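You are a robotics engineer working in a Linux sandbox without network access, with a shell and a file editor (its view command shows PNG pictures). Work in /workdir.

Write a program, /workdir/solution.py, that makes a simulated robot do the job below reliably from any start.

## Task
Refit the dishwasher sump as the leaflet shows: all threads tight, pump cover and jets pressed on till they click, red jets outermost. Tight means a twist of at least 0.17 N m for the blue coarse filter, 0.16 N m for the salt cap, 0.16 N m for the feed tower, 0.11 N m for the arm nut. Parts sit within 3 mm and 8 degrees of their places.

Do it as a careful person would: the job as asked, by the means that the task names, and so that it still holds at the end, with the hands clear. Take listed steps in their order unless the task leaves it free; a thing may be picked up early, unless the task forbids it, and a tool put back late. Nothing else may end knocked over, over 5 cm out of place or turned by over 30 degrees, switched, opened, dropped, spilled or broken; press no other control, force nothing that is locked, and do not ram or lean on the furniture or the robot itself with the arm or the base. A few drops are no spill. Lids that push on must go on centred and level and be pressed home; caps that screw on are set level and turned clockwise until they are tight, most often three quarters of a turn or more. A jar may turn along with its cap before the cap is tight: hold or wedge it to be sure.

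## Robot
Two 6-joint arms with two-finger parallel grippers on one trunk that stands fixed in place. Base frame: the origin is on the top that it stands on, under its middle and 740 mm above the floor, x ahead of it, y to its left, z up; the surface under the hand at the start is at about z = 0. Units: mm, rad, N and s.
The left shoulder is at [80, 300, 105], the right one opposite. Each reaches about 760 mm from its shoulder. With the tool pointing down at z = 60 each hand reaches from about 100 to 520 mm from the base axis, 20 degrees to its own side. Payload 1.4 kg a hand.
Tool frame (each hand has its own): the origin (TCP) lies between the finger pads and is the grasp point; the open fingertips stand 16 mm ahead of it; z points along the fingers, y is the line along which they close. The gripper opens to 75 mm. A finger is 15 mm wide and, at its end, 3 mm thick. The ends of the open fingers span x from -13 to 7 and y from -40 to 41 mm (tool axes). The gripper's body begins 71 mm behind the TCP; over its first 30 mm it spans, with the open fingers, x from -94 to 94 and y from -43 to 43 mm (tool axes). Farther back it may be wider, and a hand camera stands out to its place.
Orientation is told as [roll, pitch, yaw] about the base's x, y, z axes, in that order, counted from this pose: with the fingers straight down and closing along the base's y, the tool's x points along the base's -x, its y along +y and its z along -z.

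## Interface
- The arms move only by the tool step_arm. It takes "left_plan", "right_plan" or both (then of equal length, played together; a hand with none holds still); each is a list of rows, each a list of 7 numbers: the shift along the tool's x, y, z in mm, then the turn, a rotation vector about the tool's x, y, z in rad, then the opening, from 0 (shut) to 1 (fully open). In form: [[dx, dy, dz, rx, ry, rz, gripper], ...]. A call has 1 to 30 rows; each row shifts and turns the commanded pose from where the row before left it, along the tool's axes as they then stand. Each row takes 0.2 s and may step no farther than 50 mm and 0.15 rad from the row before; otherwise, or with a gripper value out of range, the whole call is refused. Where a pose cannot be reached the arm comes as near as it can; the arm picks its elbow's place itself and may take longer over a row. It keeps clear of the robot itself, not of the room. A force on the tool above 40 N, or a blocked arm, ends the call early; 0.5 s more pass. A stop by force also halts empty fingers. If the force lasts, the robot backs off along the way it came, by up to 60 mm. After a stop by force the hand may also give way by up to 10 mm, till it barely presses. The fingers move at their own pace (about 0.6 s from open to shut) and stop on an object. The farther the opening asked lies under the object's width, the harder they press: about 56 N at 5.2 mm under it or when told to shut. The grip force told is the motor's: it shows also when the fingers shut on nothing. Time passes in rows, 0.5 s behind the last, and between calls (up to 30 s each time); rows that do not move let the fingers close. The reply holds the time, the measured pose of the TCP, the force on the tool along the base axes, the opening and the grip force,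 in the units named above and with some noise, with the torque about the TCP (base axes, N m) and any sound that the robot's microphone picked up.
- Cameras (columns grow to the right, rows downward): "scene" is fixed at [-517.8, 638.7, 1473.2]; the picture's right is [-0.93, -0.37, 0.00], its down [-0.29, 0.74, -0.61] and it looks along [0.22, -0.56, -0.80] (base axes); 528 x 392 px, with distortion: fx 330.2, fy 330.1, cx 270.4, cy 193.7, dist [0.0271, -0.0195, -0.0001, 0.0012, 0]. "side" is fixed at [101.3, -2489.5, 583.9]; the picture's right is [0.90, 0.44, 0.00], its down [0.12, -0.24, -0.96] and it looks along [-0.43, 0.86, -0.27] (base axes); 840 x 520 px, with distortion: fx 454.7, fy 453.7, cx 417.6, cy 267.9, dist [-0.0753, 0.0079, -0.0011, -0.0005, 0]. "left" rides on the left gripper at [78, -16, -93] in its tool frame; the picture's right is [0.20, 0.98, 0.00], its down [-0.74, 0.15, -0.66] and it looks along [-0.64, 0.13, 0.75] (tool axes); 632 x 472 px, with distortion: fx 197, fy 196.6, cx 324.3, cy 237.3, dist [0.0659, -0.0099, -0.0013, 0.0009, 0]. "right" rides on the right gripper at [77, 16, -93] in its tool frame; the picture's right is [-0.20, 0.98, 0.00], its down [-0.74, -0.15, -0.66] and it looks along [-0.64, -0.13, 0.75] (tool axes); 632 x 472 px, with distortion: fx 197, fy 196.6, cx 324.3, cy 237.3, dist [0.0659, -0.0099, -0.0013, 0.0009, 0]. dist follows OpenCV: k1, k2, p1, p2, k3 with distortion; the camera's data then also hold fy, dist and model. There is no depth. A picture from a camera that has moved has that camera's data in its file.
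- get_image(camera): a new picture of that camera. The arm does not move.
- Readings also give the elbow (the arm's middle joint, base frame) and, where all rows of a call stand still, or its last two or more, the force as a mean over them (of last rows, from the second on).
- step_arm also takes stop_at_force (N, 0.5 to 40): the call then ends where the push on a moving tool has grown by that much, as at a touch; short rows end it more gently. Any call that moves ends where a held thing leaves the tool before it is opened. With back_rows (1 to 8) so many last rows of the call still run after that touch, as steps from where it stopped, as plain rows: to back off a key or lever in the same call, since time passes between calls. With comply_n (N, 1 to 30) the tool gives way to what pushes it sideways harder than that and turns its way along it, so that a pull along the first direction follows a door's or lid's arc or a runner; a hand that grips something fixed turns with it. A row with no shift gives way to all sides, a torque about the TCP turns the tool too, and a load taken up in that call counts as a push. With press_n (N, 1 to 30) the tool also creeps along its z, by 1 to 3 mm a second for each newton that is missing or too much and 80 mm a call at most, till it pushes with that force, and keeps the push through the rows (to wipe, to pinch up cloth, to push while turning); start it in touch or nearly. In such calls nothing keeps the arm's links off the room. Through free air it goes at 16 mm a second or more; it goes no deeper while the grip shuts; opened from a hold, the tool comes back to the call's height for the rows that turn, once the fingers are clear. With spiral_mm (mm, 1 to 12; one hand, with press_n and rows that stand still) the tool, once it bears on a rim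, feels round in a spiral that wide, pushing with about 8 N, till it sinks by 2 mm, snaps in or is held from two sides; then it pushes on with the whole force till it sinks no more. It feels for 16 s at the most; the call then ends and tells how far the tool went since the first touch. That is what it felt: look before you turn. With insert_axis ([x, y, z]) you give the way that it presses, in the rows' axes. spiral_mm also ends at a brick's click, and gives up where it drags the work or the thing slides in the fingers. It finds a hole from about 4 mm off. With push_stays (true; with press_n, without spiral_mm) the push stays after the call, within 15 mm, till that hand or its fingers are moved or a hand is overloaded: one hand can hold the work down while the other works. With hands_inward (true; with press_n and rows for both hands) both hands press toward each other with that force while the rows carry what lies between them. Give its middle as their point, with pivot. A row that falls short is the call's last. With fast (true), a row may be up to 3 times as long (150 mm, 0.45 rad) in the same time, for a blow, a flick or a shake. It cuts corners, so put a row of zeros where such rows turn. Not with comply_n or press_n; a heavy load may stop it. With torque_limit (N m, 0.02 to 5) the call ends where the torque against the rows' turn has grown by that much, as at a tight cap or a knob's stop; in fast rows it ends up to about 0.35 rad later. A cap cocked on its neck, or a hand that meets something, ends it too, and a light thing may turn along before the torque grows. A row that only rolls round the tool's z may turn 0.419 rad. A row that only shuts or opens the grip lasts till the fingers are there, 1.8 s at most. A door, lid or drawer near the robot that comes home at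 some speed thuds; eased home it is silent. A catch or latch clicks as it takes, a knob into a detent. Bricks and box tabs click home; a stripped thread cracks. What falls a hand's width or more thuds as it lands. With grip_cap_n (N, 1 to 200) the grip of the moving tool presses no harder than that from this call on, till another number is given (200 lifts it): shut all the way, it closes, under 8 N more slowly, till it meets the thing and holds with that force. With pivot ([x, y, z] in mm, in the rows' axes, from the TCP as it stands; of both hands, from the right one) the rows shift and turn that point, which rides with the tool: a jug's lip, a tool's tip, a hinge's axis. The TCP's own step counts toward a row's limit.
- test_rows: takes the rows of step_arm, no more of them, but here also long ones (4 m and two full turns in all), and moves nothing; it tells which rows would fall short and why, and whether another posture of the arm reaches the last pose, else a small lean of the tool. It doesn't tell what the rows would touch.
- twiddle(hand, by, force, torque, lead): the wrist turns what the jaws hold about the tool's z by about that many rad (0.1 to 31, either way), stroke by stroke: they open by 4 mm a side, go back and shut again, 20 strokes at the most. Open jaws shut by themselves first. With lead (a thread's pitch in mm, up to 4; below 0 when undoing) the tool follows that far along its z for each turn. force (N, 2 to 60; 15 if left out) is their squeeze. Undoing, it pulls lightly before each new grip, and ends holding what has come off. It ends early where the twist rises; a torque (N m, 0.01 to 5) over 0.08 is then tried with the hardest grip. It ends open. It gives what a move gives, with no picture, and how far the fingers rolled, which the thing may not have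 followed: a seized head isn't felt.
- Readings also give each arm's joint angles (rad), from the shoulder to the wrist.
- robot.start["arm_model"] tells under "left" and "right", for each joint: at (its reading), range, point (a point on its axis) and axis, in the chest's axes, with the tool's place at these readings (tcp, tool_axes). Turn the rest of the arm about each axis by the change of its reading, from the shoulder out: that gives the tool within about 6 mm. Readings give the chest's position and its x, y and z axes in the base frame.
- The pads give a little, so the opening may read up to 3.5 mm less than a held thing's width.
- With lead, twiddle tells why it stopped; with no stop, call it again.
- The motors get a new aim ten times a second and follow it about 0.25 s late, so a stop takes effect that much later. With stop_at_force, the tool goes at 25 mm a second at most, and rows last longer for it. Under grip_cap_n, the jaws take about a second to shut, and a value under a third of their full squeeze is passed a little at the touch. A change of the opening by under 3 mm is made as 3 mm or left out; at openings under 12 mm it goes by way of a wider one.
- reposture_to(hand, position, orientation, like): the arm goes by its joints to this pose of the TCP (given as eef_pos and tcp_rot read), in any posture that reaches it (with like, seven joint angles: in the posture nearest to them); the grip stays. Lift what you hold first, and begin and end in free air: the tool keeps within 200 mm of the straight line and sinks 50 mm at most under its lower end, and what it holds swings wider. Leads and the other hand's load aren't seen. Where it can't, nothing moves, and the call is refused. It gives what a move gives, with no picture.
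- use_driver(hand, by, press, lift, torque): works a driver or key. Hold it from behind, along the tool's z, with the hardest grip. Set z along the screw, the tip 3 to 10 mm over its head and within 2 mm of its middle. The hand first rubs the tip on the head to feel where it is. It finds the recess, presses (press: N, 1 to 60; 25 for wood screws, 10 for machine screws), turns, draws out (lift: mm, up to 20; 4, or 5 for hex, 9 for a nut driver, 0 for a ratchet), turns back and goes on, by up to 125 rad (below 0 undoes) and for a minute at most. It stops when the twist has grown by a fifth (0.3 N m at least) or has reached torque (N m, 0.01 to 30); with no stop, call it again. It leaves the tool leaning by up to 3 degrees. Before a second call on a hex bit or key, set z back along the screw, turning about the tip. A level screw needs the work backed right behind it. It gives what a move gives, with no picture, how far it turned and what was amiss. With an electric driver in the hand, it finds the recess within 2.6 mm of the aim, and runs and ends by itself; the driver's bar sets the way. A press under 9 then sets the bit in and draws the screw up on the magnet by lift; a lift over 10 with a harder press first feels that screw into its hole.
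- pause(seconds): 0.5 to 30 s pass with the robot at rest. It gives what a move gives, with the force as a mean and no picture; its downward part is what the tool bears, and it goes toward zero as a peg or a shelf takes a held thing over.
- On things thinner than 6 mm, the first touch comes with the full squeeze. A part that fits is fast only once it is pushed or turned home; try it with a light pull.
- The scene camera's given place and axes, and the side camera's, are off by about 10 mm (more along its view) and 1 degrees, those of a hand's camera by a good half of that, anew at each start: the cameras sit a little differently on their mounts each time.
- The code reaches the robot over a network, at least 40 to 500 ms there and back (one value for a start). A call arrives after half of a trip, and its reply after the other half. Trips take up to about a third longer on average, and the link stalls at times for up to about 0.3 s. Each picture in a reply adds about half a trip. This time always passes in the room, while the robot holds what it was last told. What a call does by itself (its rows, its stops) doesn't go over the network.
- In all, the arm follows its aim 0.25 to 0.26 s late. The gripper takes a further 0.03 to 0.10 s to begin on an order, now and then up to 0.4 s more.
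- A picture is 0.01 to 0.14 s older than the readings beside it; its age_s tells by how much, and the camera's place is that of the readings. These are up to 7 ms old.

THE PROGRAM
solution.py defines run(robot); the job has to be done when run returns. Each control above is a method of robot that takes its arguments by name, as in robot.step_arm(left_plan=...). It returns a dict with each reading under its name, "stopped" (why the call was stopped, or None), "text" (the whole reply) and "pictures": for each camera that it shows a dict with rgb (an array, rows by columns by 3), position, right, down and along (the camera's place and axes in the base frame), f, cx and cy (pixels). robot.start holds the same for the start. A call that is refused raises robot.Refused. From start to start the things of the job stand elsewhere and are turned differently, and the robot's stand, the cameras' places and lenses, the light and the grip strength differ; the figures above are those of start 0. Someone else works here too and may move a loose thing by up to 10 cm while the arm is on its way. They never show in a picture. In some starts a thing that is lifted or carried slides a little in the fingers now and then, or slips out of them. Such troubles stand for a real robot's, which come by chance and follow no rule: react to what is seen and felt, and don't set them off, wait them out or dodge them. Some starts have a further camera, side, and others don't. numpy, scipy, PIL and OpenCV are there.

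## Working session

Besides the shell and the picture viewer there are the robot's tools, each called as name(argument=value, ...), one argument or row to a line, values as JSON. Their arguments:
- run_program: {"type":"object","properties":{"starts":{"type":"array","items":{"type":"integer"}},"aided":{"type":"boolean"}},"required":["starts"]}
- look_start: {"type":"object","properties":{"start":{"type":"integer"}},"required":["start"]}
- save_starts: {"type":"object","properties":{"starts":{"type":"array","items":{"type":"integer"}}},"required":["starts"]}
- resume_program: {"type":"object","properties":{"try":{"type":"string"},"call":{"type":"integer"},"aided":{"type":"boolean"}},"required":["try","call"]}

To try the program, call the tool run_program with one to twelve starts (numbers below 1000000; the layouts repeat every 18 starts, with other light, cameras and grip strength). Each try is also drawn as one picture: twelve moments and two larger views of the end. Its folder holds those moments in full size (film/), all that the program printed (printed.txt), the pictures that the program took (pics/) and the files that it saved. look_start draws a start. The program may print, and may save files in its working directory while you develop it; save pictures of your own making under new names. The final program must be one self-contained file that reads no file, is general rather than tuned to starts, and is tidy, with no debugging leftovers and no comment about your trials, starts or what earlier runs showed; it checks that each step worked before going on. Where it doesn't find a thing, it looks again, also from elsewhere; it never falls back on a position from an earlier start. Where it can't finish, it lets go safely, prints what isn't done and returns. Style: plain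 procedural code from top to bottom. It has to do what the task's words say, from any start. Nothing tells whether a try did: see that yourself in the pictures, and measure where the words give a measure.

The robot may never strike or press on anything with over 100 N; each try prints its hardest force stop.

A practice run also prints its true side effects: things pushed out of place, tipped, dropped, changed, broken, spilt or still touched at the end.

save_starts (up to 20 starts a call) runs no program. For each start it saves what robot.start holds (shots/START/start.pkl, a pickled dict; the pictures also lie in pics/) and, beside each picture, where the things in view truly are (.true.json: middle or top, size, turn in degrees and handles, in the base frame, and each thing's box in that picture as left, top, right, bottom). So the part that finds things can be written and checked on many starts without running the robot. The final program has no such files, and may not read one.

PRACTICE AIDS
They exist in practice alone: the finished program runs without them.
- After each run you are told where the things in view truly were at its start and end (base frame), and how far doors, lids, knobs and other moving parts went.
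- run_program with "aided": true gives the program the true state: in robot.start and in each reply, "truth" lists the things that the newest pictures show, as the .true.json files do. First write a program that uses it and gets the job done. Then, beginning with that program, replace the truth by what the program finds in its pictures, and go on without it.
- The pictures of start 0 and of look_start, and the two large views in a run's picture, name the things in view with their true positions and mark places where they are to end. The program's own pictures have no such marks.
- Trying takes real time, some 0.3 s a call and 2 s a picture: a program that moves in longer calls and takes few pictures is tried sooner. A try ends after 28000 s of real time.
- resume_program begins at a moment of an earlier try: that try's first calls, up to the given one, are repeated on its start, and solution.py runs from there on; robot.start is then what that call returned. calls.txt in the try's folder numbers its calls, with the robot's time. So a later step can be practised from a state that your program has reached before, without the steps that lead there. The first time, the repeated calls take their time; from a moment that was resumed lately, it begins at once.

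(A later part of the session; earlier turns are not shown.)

```bash
cd /workdir; sed -n 1,560p tmp/solution_11.py
```

```text
"""Refits a dishwasher sump with two arms.

The hand cameras find the sump and the loose parts by fitting their shapes to the pictures; the sump also serves to
correct the arms' readings. The parts then go on in the leaflet's order, each checked by a look, a twist or a click.
"""
import re
import types

import cv2
import numpy as np
from scipy.spatial import ConvexHull
from scipy.spatial.transform import Rotation

# ---------------------------------------------------------------- frames

EX, EY, UP = np.eye(3)
Record = types.SimpleNamespace


def unit(v):
    v = np.asarray(v, float)
    return v / np.maximum(np.linalg.norm(v, axis=-1, keepdims=True), 1e-9)


def norm(v):
    return np.linalg.norm(v, axis=-1)


def turn(w):
    return cv2.Rodrigues(np.asarray(w, float))[0]


def turns(axis, angles):
    """Rotations about a coordinate axis (0, 1 or 2), one for each angle."""
    c, s = np.cos(angles), np.sin(angles)
    i, j = (axis + 1) % 3, (axis + 2) % 3
    R = np.zeros(np.shape(angles) + (3, 3))
    R[..., axis, axis], R[..., i, i], R[..., j, j], R[..., j, i], R[..., i, j] = 1, c, c, s, -s
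    return R


def turn_vector(R):
    return Rotation.from_matrix(R).as_rotvec()


def frame(R=np.eye(3), p=(0, 0, 0)):
    R, p = np.asarray(R, float), np.asarray(p, float)
    T = np.zeros(np.broadcast_shapes(R.shape[:-2], p.shape[:-1]) + (4, 4))
    T[..., :3, :3], T[..., :3, 3], T[..., 3, 3] = R, p, 1
    return T


def inverse(T):
    R = np.swapaxes(T[..., :3, :3], -1, -2)
    return frame(R, -(R @ T[..., :3, 3:])[..., 0])


def apply(T, points):
    points = np.asarray(points, float)
    if T.ndim == 2:
        return points @ T[:3, :3].T + T[:3, 3]
    return points @ np.swapaxes(T[..., :3, :3], -1, -2) + T[..., None, :3, 3]


def shifted(T, d):
    return frame(T[..., :3, :3], T[..., :3, 3] + d)


def nudged(T, d):
    return frame(turn(d[3:]) @ T[:3, :3], T[:3, 3] + d[:3])


def difference(A, B):
    return np.r_[A[:3, 3] - B[:3, 3], turn_vector(A[:3, :3] @ B[:3, :3].T)]


def swung(T, centre, w):
    """The frame turned by the rotation vector w about a point."""
    R = turn(w)
    return frame(R @ T[:3, :3], centre + R @ (T[:3, 3] - centre))


def aligning(a, b):
    """The least rotation vector that takes direction a to direction b."""
    c = np.cross(a, b)
    return unit(c if norm(c) > 1e-9 else np.cross(a, (0.6, 0.8, 0))) * np.arctan2(norm(c), np.dot(a, b))


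def angle_between(a, b):
    return float(np.arctan2(norm(np.cross(a, b)), np.dot(a, b)))


# ---------------------------------------------------------------- arm kinematics

SHOULDER, UPPER_ARM, FOREARM, FOREARM_BEND, WRIST = (20., 104.9), 264., 252.24, 0.2402, 74.05
HAND = np.array([44., 0., 166.2])
JOINT_LOW = np.array([-2.5, -1.5, 0.45, -1.536, -1.535, -2.059])
JOINT_HIGH = np.array([2.5, 2.059, 3.0, 1.536, 1.535, 2.059])


def forward(base, q):
    """Tool frame, joint points and joint axes for joint angles (the last axis of q)."""
    yaw = turns(2, q[..., 0])
    out, side = yaw[..., 0], yaw[..., 1]

    def link(length, angle):
        return length * (np.sin(angle)[..., None] * out + np.cos(angle)[..., None] * UP)

    pitch = q[..., 1] + q[..., 2] + q[..., 3]
    shoulder = base + SHOULDER[0] * out + SHOULDER[1] * UP
    elbow = shoulder + link(UPPER_ARM, q[..., 1])
    wrist = elbow + link(FOREARM, q[..., 1] + q[..., 2] - FOREARM_BEND)
    centre = wrist + link(WRIST, pitch)
    carrier = yaw @ turns(1, pitch)
    R = carrier @ turns(0, q[..., 4]) @ turns(2, q[..., 5])
    points = np.stack([base + 0 * out, shoulder, elbow, wrist, centre, centre], -2)
    axes = np.stack([UP + 0 * out, side, side, side, carrier[..., 0], R[..., 2]], -2)
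    return frame(R, centre + R @ HAND), points, axes


def joints_for(base, T):
    """Joint angles for tool frames; beyond the arm's length the elbow angle leaves its range."""
    centre = T[..., :3, 3] - T[..., :3, :3] @ HAND - base
    yaw = np.arctan2(centre[..., 1], centre[..., 0])
    M = turns(2, -yaw) @ T[..., :3, :3]
    pitch = np.arctan2(M[..., 0, 2], M[..., 2, 2]) % (2 * np.pi)
    r = np.hypot(centre[..., 0], centre[..., 1]) - SHOULDER[0] - WRIST * np.sin(pitch)
    z = centre[..., 2] - SHOULDER[1] - WRIST * np.cos(pitch)
    bend = np.arccos(np.clip((r * r + z * z - UPPER_ARM ** 2 - FOREARM ** 2) / (2 * UPPER_ARM * FOREARM), -1, 1))
    lean = np.arctan2(r, z) - np.arctan2(FOREARM * np.sin(bend), UPPER_ARM + FOREARM * np.cos(bend))
    return np.stack([yaw, lean, bend + FOREARM_BEND, pitch - lean - bend - FOREARM_BEND,
                     -np.arcsin(M[..., 1, 2].clip(-1, 1)), np.arctan2(M[..., 1, 0], M[..., 1, 1])], -1)


def joint_room(q):
    """How far, in rad, the joint nearest to a limit is from it."""
    return np.minimum(q - JOINT_LOW, JOINT_HIGH - q).min(-1)


def tool_frame(p, heading, pitch):
    """A tool that points down, leaning its tip outward along the heading by the pitch."""
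    return frame(turns(2, heading) @ turns(1, np.pi - np.asarray(pitch)), p)


# ---------------------------------------------------------------- shapes (mm)


def lathe(profile, x=0., y=0., smooth=()):
    """A turned solid from (radius, height) corners; the smooth ones show no edge."""
    return Record(kind="lathe", profile=np.array(profile, float), at=np.array([x, y, 0.]), smooth=smooth)


def hull(points, edges=()):
    """A convex solid, with the straight edges of it that pictures show."""
    points = np.array(points, float)
    return Record(kind="hull", points=points, at=points.mean(0), edges=np.array(edges, float).reshape(-1, 2, 3),
                  planes=np.unique(ConvexHull(points).equations.round(6), axis=0))


def prism(outline, bottom, top, rims):
    rings = [[(x, y, z) for x, y in outline] for z in (bottom, top)]
    return hull(rings[0] + rings[1], [(rings[k][i - 1], rings[k][i]) for k in rims for i in range(len(outline))])


def rounded(a, b, r):
    return [(sx * (a - r) + r * np.cos(t), sy * (b - r) + r * np.sin(t))
            for k, (sx, sy) in enumerate([(1, 1), (-1, 1), (-1, -1), (1, -1)])
            for t in np.radians(90 * k + np.arange(0, 91, 15))]


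def wires(edges):
    """Edges that hide nothing."""
    return Record(kind="wires", edges=np.array(edges, float), at=np.zeros(3))


def box(low, high):
    return hull([(x, y, z) for x in (low[0], high[0]) for y in (low[1], high[1]) for z in (low[2], high[2])])


BOARD_TOP, PLATE_TOP = 11., 34.8
FILTER_SEAT, SALT_SEAT, PUMP_SEAT, TOWER_SEAT = (-18.1, 82.1), (36.1, -100.4), (-52.2, -52.4), (22.1, 0.)


def collar(seat, outer, inner, top):
    return lathe([(outer, PLATE_TOP), (outer, top), (inner, top), (inner, PLATE_TOP)], *seat)


def stud(radius, bottom, top, x=0., y=0.):
    return lathe([(radius, bottom), (radius, top), (0, top)], x, y)


SUMP = [prism(rounded(93.9, 142.2, 30.5), 11.9, 31, [0]), prism(rounded(90.2, 138.4, 26.9), BOARD_TOP, 34.4, [1]),
        collar(FILTER_SEAT, 27, 23, 50.5), collar(SALT_SEAT, 22.1, 18.2, 47.6), collar(PUMP_SEAT, 22, 19, 46.1),
        stud(13.1, PLATE_TOP, 47.4, *TOWER_SEAT), stud(2.9, PLATE_TOP, 52.5, *PUMP_SEAT)]

NIPPLES, WING_TOP = (-125.4, -68.1, 68.1, 125.4), 15.5
WING = np.array([(12, -18.1), (140.2, -12), (148.1, -5.6), (148.1, 5.6), (140.2, 12), (12, 18.1)])
SHAPES = {
    "sieve": [lathe([(27.1, 0), (52.2, 0), (52.2, 2), (29.7, 2), (29.7, 15.6), (27.1, 15.6), (27.1, 0)], smooth=[6])],
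    "strainer": [lathe([(0, 0), (18.1, 0), (18.1, 24.7), (15, 24.7), (15, 3.6), (0, 3.6)])],
    "impeller": [lathe([(0, 0), (17, 0), (17, 3.1), (7, 3.1), (7, 26.3), (0, 26.3)])],
    "fine filter": [lathe([(20.5, 0), (23, 0), (23, 7.6), (23, 33.8), (23, 42), (20.5, 42), (20.5, 33.8), (20.5, 7.6),
                           (20.5, 0)], smooth=[8])],
    "pump cover": [lathe([(0, 30), (22.3, 30), (22.3, 0), (25.4, 0), (25.4, 30.5), (23.2, 33.1), (0, 33.1)])],
    "salt cap": [lathe([(0, 27), (22.5, 27), (22.5, 0), (26.2, 0), (26.2, 29), (24.1, 31.1), (9, 31.1), (0, 31.1)])],
    "coarse filter": [lathe([(0, 0), (19, 0), (19, 41.1), (25.2, 41.1), (25.2, 51.1), (0, 51.1)])],
    "tower": [lathe([(0, 12), (13.1, 12), (13.1, 0), (18.3, 0), (18.3, 14.8), (15.1, 23.4), (15.1, 58), (17.1, 58),
                     (17.1, 61.9), (8.1, 61.9), (8.1, 103.1), (0, 103.1)], smooth=[1])],
    "ring": [lathe([(9.3, 0), (16.1, 0), (16.1, 8.8), (9.3, 8.8), (9.3, 0)], smooth=[4])],
    "spray arm": [lathe([(8.2, 0), (23, 0), (23, 18.4), (8.2, 18.4), (8.2, 0)], smooth=[4]),
                  prism(WING, 3.6, WING_TOP, [0, 1]), prism(-WING, 3.6, WING_TOP, [0, 1])]
                 + [stud(3.9, WING_TOP, 24.6, x) for x in NIPPLES],
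    "nut": [lathe([(0, 15), (8.3, 15), (8.3, 0), (15.4, 0), (15.4, 17.2), (12, 20.2), (0, 20.2)])],
    "jet": [lathe([(0, 10), (4.2, 10), (4.2, 0), (7.93, 0), (7.93, 13.9), (3.8, 18.2), (1.9, 18.2), (1.9, 12), (0, 12)],
                  smooth=[1, 7])],
}

# The right hand's fingers in its tool frame, y counted outward from each pad; the left hand is its mirror image.
FINGER_LINES = np.array([
    [(7.8, 2.5, 12.4), (7.9, 7.2, -14.7), (8.3, 24.2, -56.2), (8.6, 23.9, -64.3), (7.2, .3, 12.3), (7, .8, -10),
     (7, 3.1, -50), (7.6, 3.2, -63.6), (-4.8, .1, 11), (-16.2, -.1, -4.3), (-46.6, 2, -37.2)],
    [(8.1, 1.2, 12.1), (8.6, 5.7, -15), (8.3, 21.2, -50.8), (6.6, 23.2, -62.4), (5.6, .1, 14.6), (6.3, 1, -10),
     (6.7, 3.2, -50), (8.2, 3.2, -62.7), (-4.5, -.2, 14.1), (-17.9, 0, -.8), (-48.6, 2.1, -35.3)]])
FINGER_EDGES = [(0, 1), (1, 2), (2, 3), (0, 4), (5, 6), (8, 9), (9, 10)]


def finger_wires(width, mirror):
    edges = []
    for lines, side, extra in zip(FINGER_LINES, (1, -1), ((3, 7), (4, 8))):
        corners = (lines + (0, width / 2, 0)) * (1, side * mirror, 1)
        edges += [corners[[i, j]] for i, j in FINGER_EDGES + [extra]]
    return [wires(edges)]


def gripper_solids(width):
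    """What of the gripper can hide things from its camera."""
    sections = [(15.5, -6, 0, 3), (-14.7, -29, 0.3, 8), (-54, -70, 2, 25.5), (-70, -80, 2, 25.5)]
    solids = [box((-94, -50, -110), (10, 50, -60))]
    for side in (1, -1):
        rings = [[(x, side * (y + width / 2), z) for x in (back, 9) for y in (inner, outer)]
                 for z, back, inner, outer in sections]
        solids += [hull(rings[0] + rings[1]), hull(rings[1] + rings[2] + rings[3])]
    return solids


# ---------------------------------------------------------------- pictures

GAMMA = 2.2


def make_view(picture, T, blockers=()):
    rgb = np.ascontiguousarray(picture["rgb"])
    return Record(rgb=rgb, T=T, blockers=list(blockers), slopes=None, colours=None,
                  f=np.array([picture["f"], picture.get("fy", picture["f"])]), c=np.array([picture["cx"], picture["cy"]]),
                  dist=np.array(picture.get("dist", np.zeros(5)), float),
                  tone=cv2.GaussianBlur(np.log(rgb.astype(np.float32) + 40), (0, 0), 0.6),
                  light=cv2.GaussianBlur((rgb.astype(np.float32) / 255) ** GAMMA, (0, 0), 0.6))


def project(view, P):
    X = (np.asarray(P, float) - view.T[:3, 3]) @ view.T[:3, :3]
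    depth = np.maximum(X[..., 2], 1e-3)
    x, y = X[..., 0] / depth, X[..., 1] / depth
    r2 = np.minimum(x * x + y * y, 5)
    k1, k2, p1, p2, k3 = view.dist
    s = 1 + r2 * (k1 + r2 * (k2 + r2 * k3))
    uv = np.stack([x * s + 2 * p1 * x * y + p2 * (r2 + 2 * x * x), y * s + p1 * (r2 + 2 * y * y) + 2 * p2 * x * y], -1)
    return np.where(X[..., 2:] > 5, uv * view.f + view.c, -999.).clip(-999, 1999)


def in_picture(view, uv, margin=4):
    height, width = view.rgb.shape[:2]
    return (uv > margin).all(-1) & (uv[..., 0] < width - 1 - margin) & (uv[..., 1] < height - 1 - margin)


def solid_edges(solid, eye, spacing):
    """Points, tangents and outward directions on the creases and outlines of a solid."""
    if solid.kind != "lathe":
        if not len(solid.edges):
            return [np.zeros((0, 3))] * 3
        a, b = solid.edges[:, 0], solid.edges[:, 1]
        ends = np.cumsum(norm(b - a))
        along = np.arange(spacing / 2, ends[-1], spacing * (2 if solid.kind == "hull" else 1))
        i = np.searchsorted(ends, along)
        tangent = unit(b - a)[i]
        P = b[i] - tangent * (ends[i] - along)[:, None]
        return P, tangent, np.cross(tangent, UP) + np.sign(P[:, 2:] - solid.at[2]) * UP
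    found, profile, e = [], solid.profile, eye - solid.at
    normals = unit(np.diff(profile, axis=0))[:, ::-1] * (1, -1)
    for i, (r, z) in enumerate(profile):
        if r > 0 and i not in solid.smooth:
            m = unit(normals[max(i - 1, 0)] + normals[min(i, len(normals) - 1)])
            a = np.linspace(0, 2 * np.pi, int(min(max(6.3 * r / spacing, 14), 90)), endpoint=False)
            u = np.stack([np.cos(a), np.sin(a), 0 * a], 1)
            found.append((solid.at + r * u + z * UP, u[:, [1, 0, 2]] * (-1, 1, 0), m[0] * u + m[1] * UP))
    for (r0, z0), (r1, z1), (nr, nz) in zip(profile, profile[1:], normals):
        c = (r0 - nz / nr * (e[2] - z0)) / max(np.hypot(e[0], e[1]), 1e-6) if nr > 0.3 and abs(z1 - z0) > 1.5 else 1
        if abs(c) < 1:
            for a in np.arctan2(e[1], e[0]) + np.arccos(c) * np.array([1, -1]):
                u = np.array([np.cos(a), np.sin(a), 0])
                A, D = r0 * u + z0 * UP, (r1 - r0) * u + (z1 - z0) * UP
                k = int(np.sqrt(max(D @ D - (D @ unit(e - A)) ** 2, 0)) / spacing + 0.7)
                t = (np.arange(k)[:, None] + 0.5) / max(k, 1)
                found.append((solid.at + A + t * D, 0 * t + unit(D), 0 * t + nr * u + nz * UP))
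    return [np.vstack(x) for x in zip(*found)]


def solid_hides(solid, P, eye):
    """Which of the points the solid hides from the eye."""
    D = eye - P
    if solid.kind == "wires":
        return np.zeros(len(P), bool)
    if solid.kind == "hull":
        rate = D @ solid.planes[:, :3].T
        t = -(P @ solid.planes[:, :3].T + solid.planes[:, 3]) / np.where(rate == 0, 1e-12, rate)
        return np.where(rate < 0, t, 0).max(1).clip(0) < np.where(rate >= 0, t, 1).min(1).clip(None, 1)
    P = P - solid.at
    (r0, z0), (r1, z1) = solid.profile[:-1].T, solid.profile[1:].T
    z1 = np.where(z1 == z0, z0 + 0.01, z1)
    slope = (r1 - r0) / (z1 - z0)
    u, v = r0 + slope * (P[:, 2:] - z0), slope * D[:, 2:]
    a = (D[:, :2] ** 2).sum(1)[:, None] - v * v
    b = (P[:, :2] * D[:, :2]).sum(1)[:, None] - u * v
    square = b * b - a * ((P[:, :2] ** 2).sum(1)[:, None] - u * u)
    t = (-b + np.array([1, -1])[:, None, None] * np.sqrt(np.abs(square))) / (a + 1e-12)
    z = P[:, 2:] + t * D[:, 2:]
    return ((square > 0) & (t > 0) & (t < 1) & ((z - z0) * (z - z1) <= 0)).any((0, 2))


def solid_size(solid):
    """Radius of a ball round the solid's reference point that holds all of it."""
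    if solid.kind == "lathe":
        return norm(solid.profile).max()
    return norm(solid.points - solid.at).max() if solid.kind == "hull" else 0.


def unhidden(P, eye, things):
    """Which points none of the things, each a shape and its pose, hides from the eye."""
    seen = np.ones(len(P), bool)
    if not len(P):
        return seen
    middle = P.mean(0)
    spread, way = norm(P - middle).max(), eye - middle
    for shape, T in things:
        for solid in shape:
            offset = apply(T, solid.at) - middle
            if norm(offset - way * np.clip(offset @ way / (way @ way), 0, 1)) < spread + solid_size(solid) and seen.any():
                seen[seen] = ~solid_hides(solid, (P[seen] - T[:3, 3]) @ T[:3, :3], (eye - T[:3, 3]) @ T[:3, :3])
    return seen


def visible_edges(view, shape, T, others=(), pixels=3.):
    """Edge points and tangents, in the shape's frame, that the view shows."""
    eye = (view.T[:3, 3] - T[:3, 3]) @ T[:3, :3]
    found = [solid_edges(s, eye, pixels * norm(eye - s.at) / view.f[0]) for s in shape]
    P, tangent, out = [np.vstack(x) for x in zip(*found)]
    seen = in_picture(view, project(view, apply(T, P)))
    lifted = apply(T, P + 0.25 * out + 0.1 * unit(eye - P))
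    seen[seen] = unhidden(lifted[seen], view.T[:3, 3], [(shape, T), *view.blockers, *others])
    return P[seen], tangent[seen]


def edge_geometry(view, T, P, tangent):
    """Picture places and normals of edge points, and how the pose moves them along those normals."""
    W = apply(T, P)
    uv = project(view, W + 0.05 * np.vstack([np.zeros(3), np.eye(3)])[:, None])
    flow = (uv[1:] - uv[0]) / 0.05
    d = unit(np.einsum("kn,kni->ni", T[:3, :3] @ tangent.T, flow))
    n = d[:, ::-1] * (-1, 1)
    G = (flow * n).sum(2).T
    return uv[0], n, np.c_[G, np.cross(W - T[:3, 3], G)]


def edge_profiles(view, uv, n, reach):
    """Slopes across edge points. Short profiles are taken in linear light, where blur does not shift an edge."""
    s = np.arange(-reach - 1, reach + 1.01, 0.5)
    grid = (uv[:, None] + s[:, None] * n[:, None]).astype(np.float32)
    values = cv2.remap(view.tone if reach > 2 else view.light, grid[..., 0], grid[..., 1], cv2.INTER_LINEAR,
                       borderMode=cv2.BORDER_REPLICATE)
    if reach <= 2:
        values = values / (GAMMA * (values.mean(1, keepdims=True) + 0.03))
    return norm(values[:, 2:] - values[:, :-2])


def strength(slope):
    slope = np.maximum(slope - 0.015, 0)
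    return slope / (slope + 0.08)


def nearest_edges(slopes, reach):
    """Offset and weight of the best edge along each profile."""
    s = np.arange(-reach, reach + 0.01, 0.5)
    a, b, c = slopes[:, :-2], slopes[:, 1:-1], slopes[:, 2:]
    offset = s + 0.25 * (a - c) / np.minimum(a - 2 * b + c, -1e-6)
    merit = ((b >= a) & (b > c) & (b > 0.025)) * b ** 0.3 * np.exp(-0.5 * (s / (0.6 * reach)) ** 2)
    i = np.arange(len(slopes)), merit.argmax(1)
    return np.where(merit[i] > 0, offset[i], 0), (merit[i] > 0) * strength(b[i])


def best_shift(view, uv, n, reach):
    """The shift in the picture that lays most edge points on like-directed edges, and its score."""
    if view.slopes is None:
        gx, gy = [cv2.Sobel(view.tone, -1, a, 1 - a, scale=0.125) for a in (1, 0)]
        xx, xy, yy = (gx * gx).sum(2), (gx * gy).sum(2), (gy * gy).sum(2)
        along = [cv2.sqrt(np.abs(xx * c * c + 2 * xy * c * s + yy * s * s))
                 for c, s in unit(turns(2, np.arange(8) * np.pi / 8)[:, :2, 0]).tolist()]
        clear = [np.maximum(along[k] - along[k - 4] - 0.01, 0) for k in range(8)]
        view.slopes = [np.pad((255 * cv2.GaussianBlur(g / (g + 0.06), (0, 0), 1.2)).astype(np.uint8), 64) for g in clear]
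    kinds = np.round(np.arctan2(n[:, 1], n[:, 0]) * 8 / np.pi).astype(int) % 8
    total = np.zeros((2 * reach + 1,) * 2, np.int32)
    for (u, v), k in zip(uv.round().astype(int) + 64 - reach, kinds):
        total += view.slopes[k][v:v + 2 * reach + 1, u:u + 2 * reach + 1]
    v, u = np.unravel_index(total.argmax(), total.shape)
    return np.array([u - reach, v - reach], float), total.max() / 255 / len(uv)


def search_edges(slopes, J, prior, off, reach, rng):
    """The small motion that puts most edge points on edges, by an annealed random search."""
    merit = strength(slopes) * (0.25 + 0.75 * slopes / (cv2.dilate(slopes, np.ones((1, 5))) + 1e-6)) ** 2
    cov = np.linalg.inv(J.T @ J / len(J) / (0.4 * reach) ** 2 + prior)
    mean, best, rows = np.zeros(6), np.zeros(6), np.arange(len(J)) * merit.shape[1]
    for _ in range(9):
        d = np.vstack([best, mean + rng.standard_normal((200, 6)) @ np.linalg.cholesky(cov).T])
        table = cv2.GaussianBlur(merit, (0, 1), max(0.8, 0.7 * np.sqrt(6 * np.mean((J @ cov) * J))))
        table[:, [0, -1]] = merit.mean()
        at = (d @ J.T * 2 + merit.shape[1] / 2).clip(0, merit.shape[1] - 1).astype(int)
        value = table.ravel()[at + rows].sum(1) - 0.5 * (((d + off) @ prior) * (d + off)).sum(1)
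        top = d[np.argsort(-value)[:20]]
        cov, mean, best = 0.3 * cov + 0.7 * np.cov(top.T), top.mean(0), top[0]
    return best


def fit(views, shape, T0, spread, others=(), shift=0, reaches=(4,), start=None, seed=0):
    """The pose near T0 that lays a shape's edges on those of the pictures.

    spread holds the prior's deviations or its information matrix. The score is the mean match, 0 to 1.
    """
    prior = np.diag(np.asarray(spread, float) ** -2) if np.ndim(spread) == 1 else spread
    T, rng = T0 if start is None else start, np.random.default_rng(seed)
    for stage, reach in [("shift", shift)] * bool(shift) + [("search", r) for r in reaches] + [("polish", 1.5)] * 2:
        edges = [(v, *visible_edges(v, shape, T, others)) for v in views]
        edges = [(v, *edge_geometry(v, T, P, tangent)) for v, P, tangent in edges if len(P) >= 8]
        if not edges:
            return Record(T=T, score=0., count=0, information=0 * prior)
        J, off = np.vstack([e[3] for e in edges]), difference(T, T0)
        if stage == "shift":
            goal = np.concatenate([n @ best_shift(v, uv, n, reach)[0] for v, uv, n, _ in edges])
            T = nudged(T, np.linalg.solve(0.05 * J.T @ J + prior, 0.05 * J.T @ goal - prior @ off))
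            continue
        slopes = np.vstack([edge_profiles(v, uv, n, reach) for v, uv, n, _ in edges])
        if stage == "search":
            T = nudged(T, search_edges(slopes, J, prior, off, reach, rng))
            continue
        goal, weight = nearest_edges(slopes, reach)
        d = np.zeros(6)
        for _ in range(4):
            w = weight / (1 + ((goal - J @ d) / 0.6) ** 2)
            information = (J.T * w) @ J
            d = np.linalg.solve(information + prior, J.T @ (w * goal) - prior @ off)
        T = nudged(T, d)
    match = np.sqrt(weight) * np.exp(-0.5 * ((goal - J @ d) / 0.7) ** 2)
    return Record(T=T, score=float(match.mean()), count=len(J), information=information)


# ---------------------------------------------------------------- where the hands truly are

# An arm's errors: base shift and turn, joint offsets, sag under gravity, backlash, tool shift and turn,
# and a rest that changes with posture.
BASE, OFFSET, SAG, BACKLASH, TOOL, REST = [slice(6 * i, 6 * i + 6) for i in range(6)]
ERROR_SPREAD = np.r_[20, 20, 6, .012, .012, .04, [.03] * 3, [.045] * 3, 1e-4, .018, .016, .04, .04, .01, [.001] * 6,
                     [1.5] * 3, [.006] * 3, [.45] * 3, [.0023] * 3]
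FRICTION_LAG = np.array([.005, .010, .011, .008, .005, .003])
STIFFNESS = np.array([80., 80, 80, 10, 10, 10])


class Unfinished(Exception):
    """The job cannot go on."""


class Setback(Exception):
    """A step went wrong and has to be begun again."""


def read_pose(reply, hand):
    R = Rotation.from_euler("xyz", reply[hand + "_tcp_rot"]).as_matrix() @ np.diag([-1., 1., -1.])
    return frame(R, reply[hand + "_eef_pos"])


def new_arm(start, hand):
    side = 1 if hand == "left" else -1
    base = np.array([60., 300. * side + start["chest position"][1], 0.])
    q = joints_for(base, read_pose(start, hand))
    return Record(name=hand, side=side, base=base, q=q, aim=q, aim_checks=2, sense=np.zeros(6), opening=75., width=75.,
                  errors=np.zeros(36), cov=np.diag(ERROR_SPREAD ** 2), seen_q=q, mount=None, grey=(.15, -.05),
                  load=None, held=None, force=np.zeros(3), torque=np.zeros(3))


def take_readings(arm, reply):
    q = joints_for(arm.base, read_pose(reply, arm.name))
    arm.sense = np.where(np.abs(q - arm.q) > .004, np.sign(q - arm.q), arm.sense)
    arm.q, arm.width = q, reply[arm.name + "_gripper_width"]
    arm.force, arm.torque = np.array(reply[arm.name + "_wrist_force"]), np.array(reply[arm.name + "_ft_torque"])


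def gravity_levers(arm, q):
    T, points, axes = forward(arm.base, q)
    weight = T[..., :3, 3] - T[..., :3, :3] @ (44, 0, 110)
    return (np.cross(weight[..., None, :] - points, -UP) * axes).sum(-1) / 1000


def joint_errors(arm, q):
    return arm.errors[OFFSET] + arm.errors[SAG] * gravity_levers(arm, q) + arm.errors[BACKLASH] * arm.sense


def end_errors(arm):
    """The base's and the tool's errors as frames."""
    foot = frame(p=arm.base)
    return nudged(foot, arm.errors[BASE]) @ inverse(foot), nudged(np.eye(4), arm.errors[TOOL] + arm.errors[REST])


def true_pose(arm, q=None):
    q = arm.q if q is None else q
    base, tool = end_errors(arm)
    return base @ forward(arm.base, q + joint_errors(arm, q))[0] @ tool


def joints_to(arm, T):
    """The joint readings at which the tool truly is at T."""
    base, tool = end_errors(arm)
    q = joints_for(arm.base, inverse(base) @ T @ inverse(tool))
    return q - joint_errors(arm, q - arm.errors[OFFSET])


def error_jacobian(arm, point, q):
    """How each error shifts and turns the hand, taken at a point."""
    def twists(axes, through):
        return np.vstack([np.cross(axes, point - through).T, axes.T])

    def rigid(R, origin):
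        return np.hstack([np.vstack([R, 0 * R]), twists(R.T, origin)])

    T, points, axes = forward(arm.base, q + joint_errors(arm, q))
    joints, tool = twists(axes, points), rigid(T[:3, :3], T[:3, 3])
    return np.hstack([rigid(np.eye(3), arm.base), joints, joints * gravity_levers(arm, q), joints * arm.sense, tool, tool])


def calibrate_mount(arm, pictures):
    """Finds the camera's place on the hand from the open fingers, which stay sharp in the mean of its pictures."""
    first, pose = pictures[0]
    axes = Rotation.from_matrix(np.array([first[k] for k in ("right", "down", "along")]).T).as_matrix()
    given = inverse(pose) @ frame(axes, first["position"])
    view = make_view({**first, "rgb": np.mean([p["rgb"] for p, _ in pictures], 0)}, np.eye(4))
    fingers, T0 = finger_wires(75, -arm.side), inverse(given)
    lever = np.eye(6)
    lever[:3, 3:] = np.cross(np.eye(3), -T0[:3, 3]).T
    prior = lever.T @ np.diag(np.r_[[6.] * 3, [.01] * 3] ** -2) @ lever
    best = max((fit([view], fingers, T0, prior, shift=shift, reaches=reaches, seed=seed)
                for seed in range(3) for shift, reaches in ((0, (18, 10, 5, 3)), (30, (12, 6, 3)))), key=lambda f: f.score)
    arm.mount = inverse(best.T)
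```

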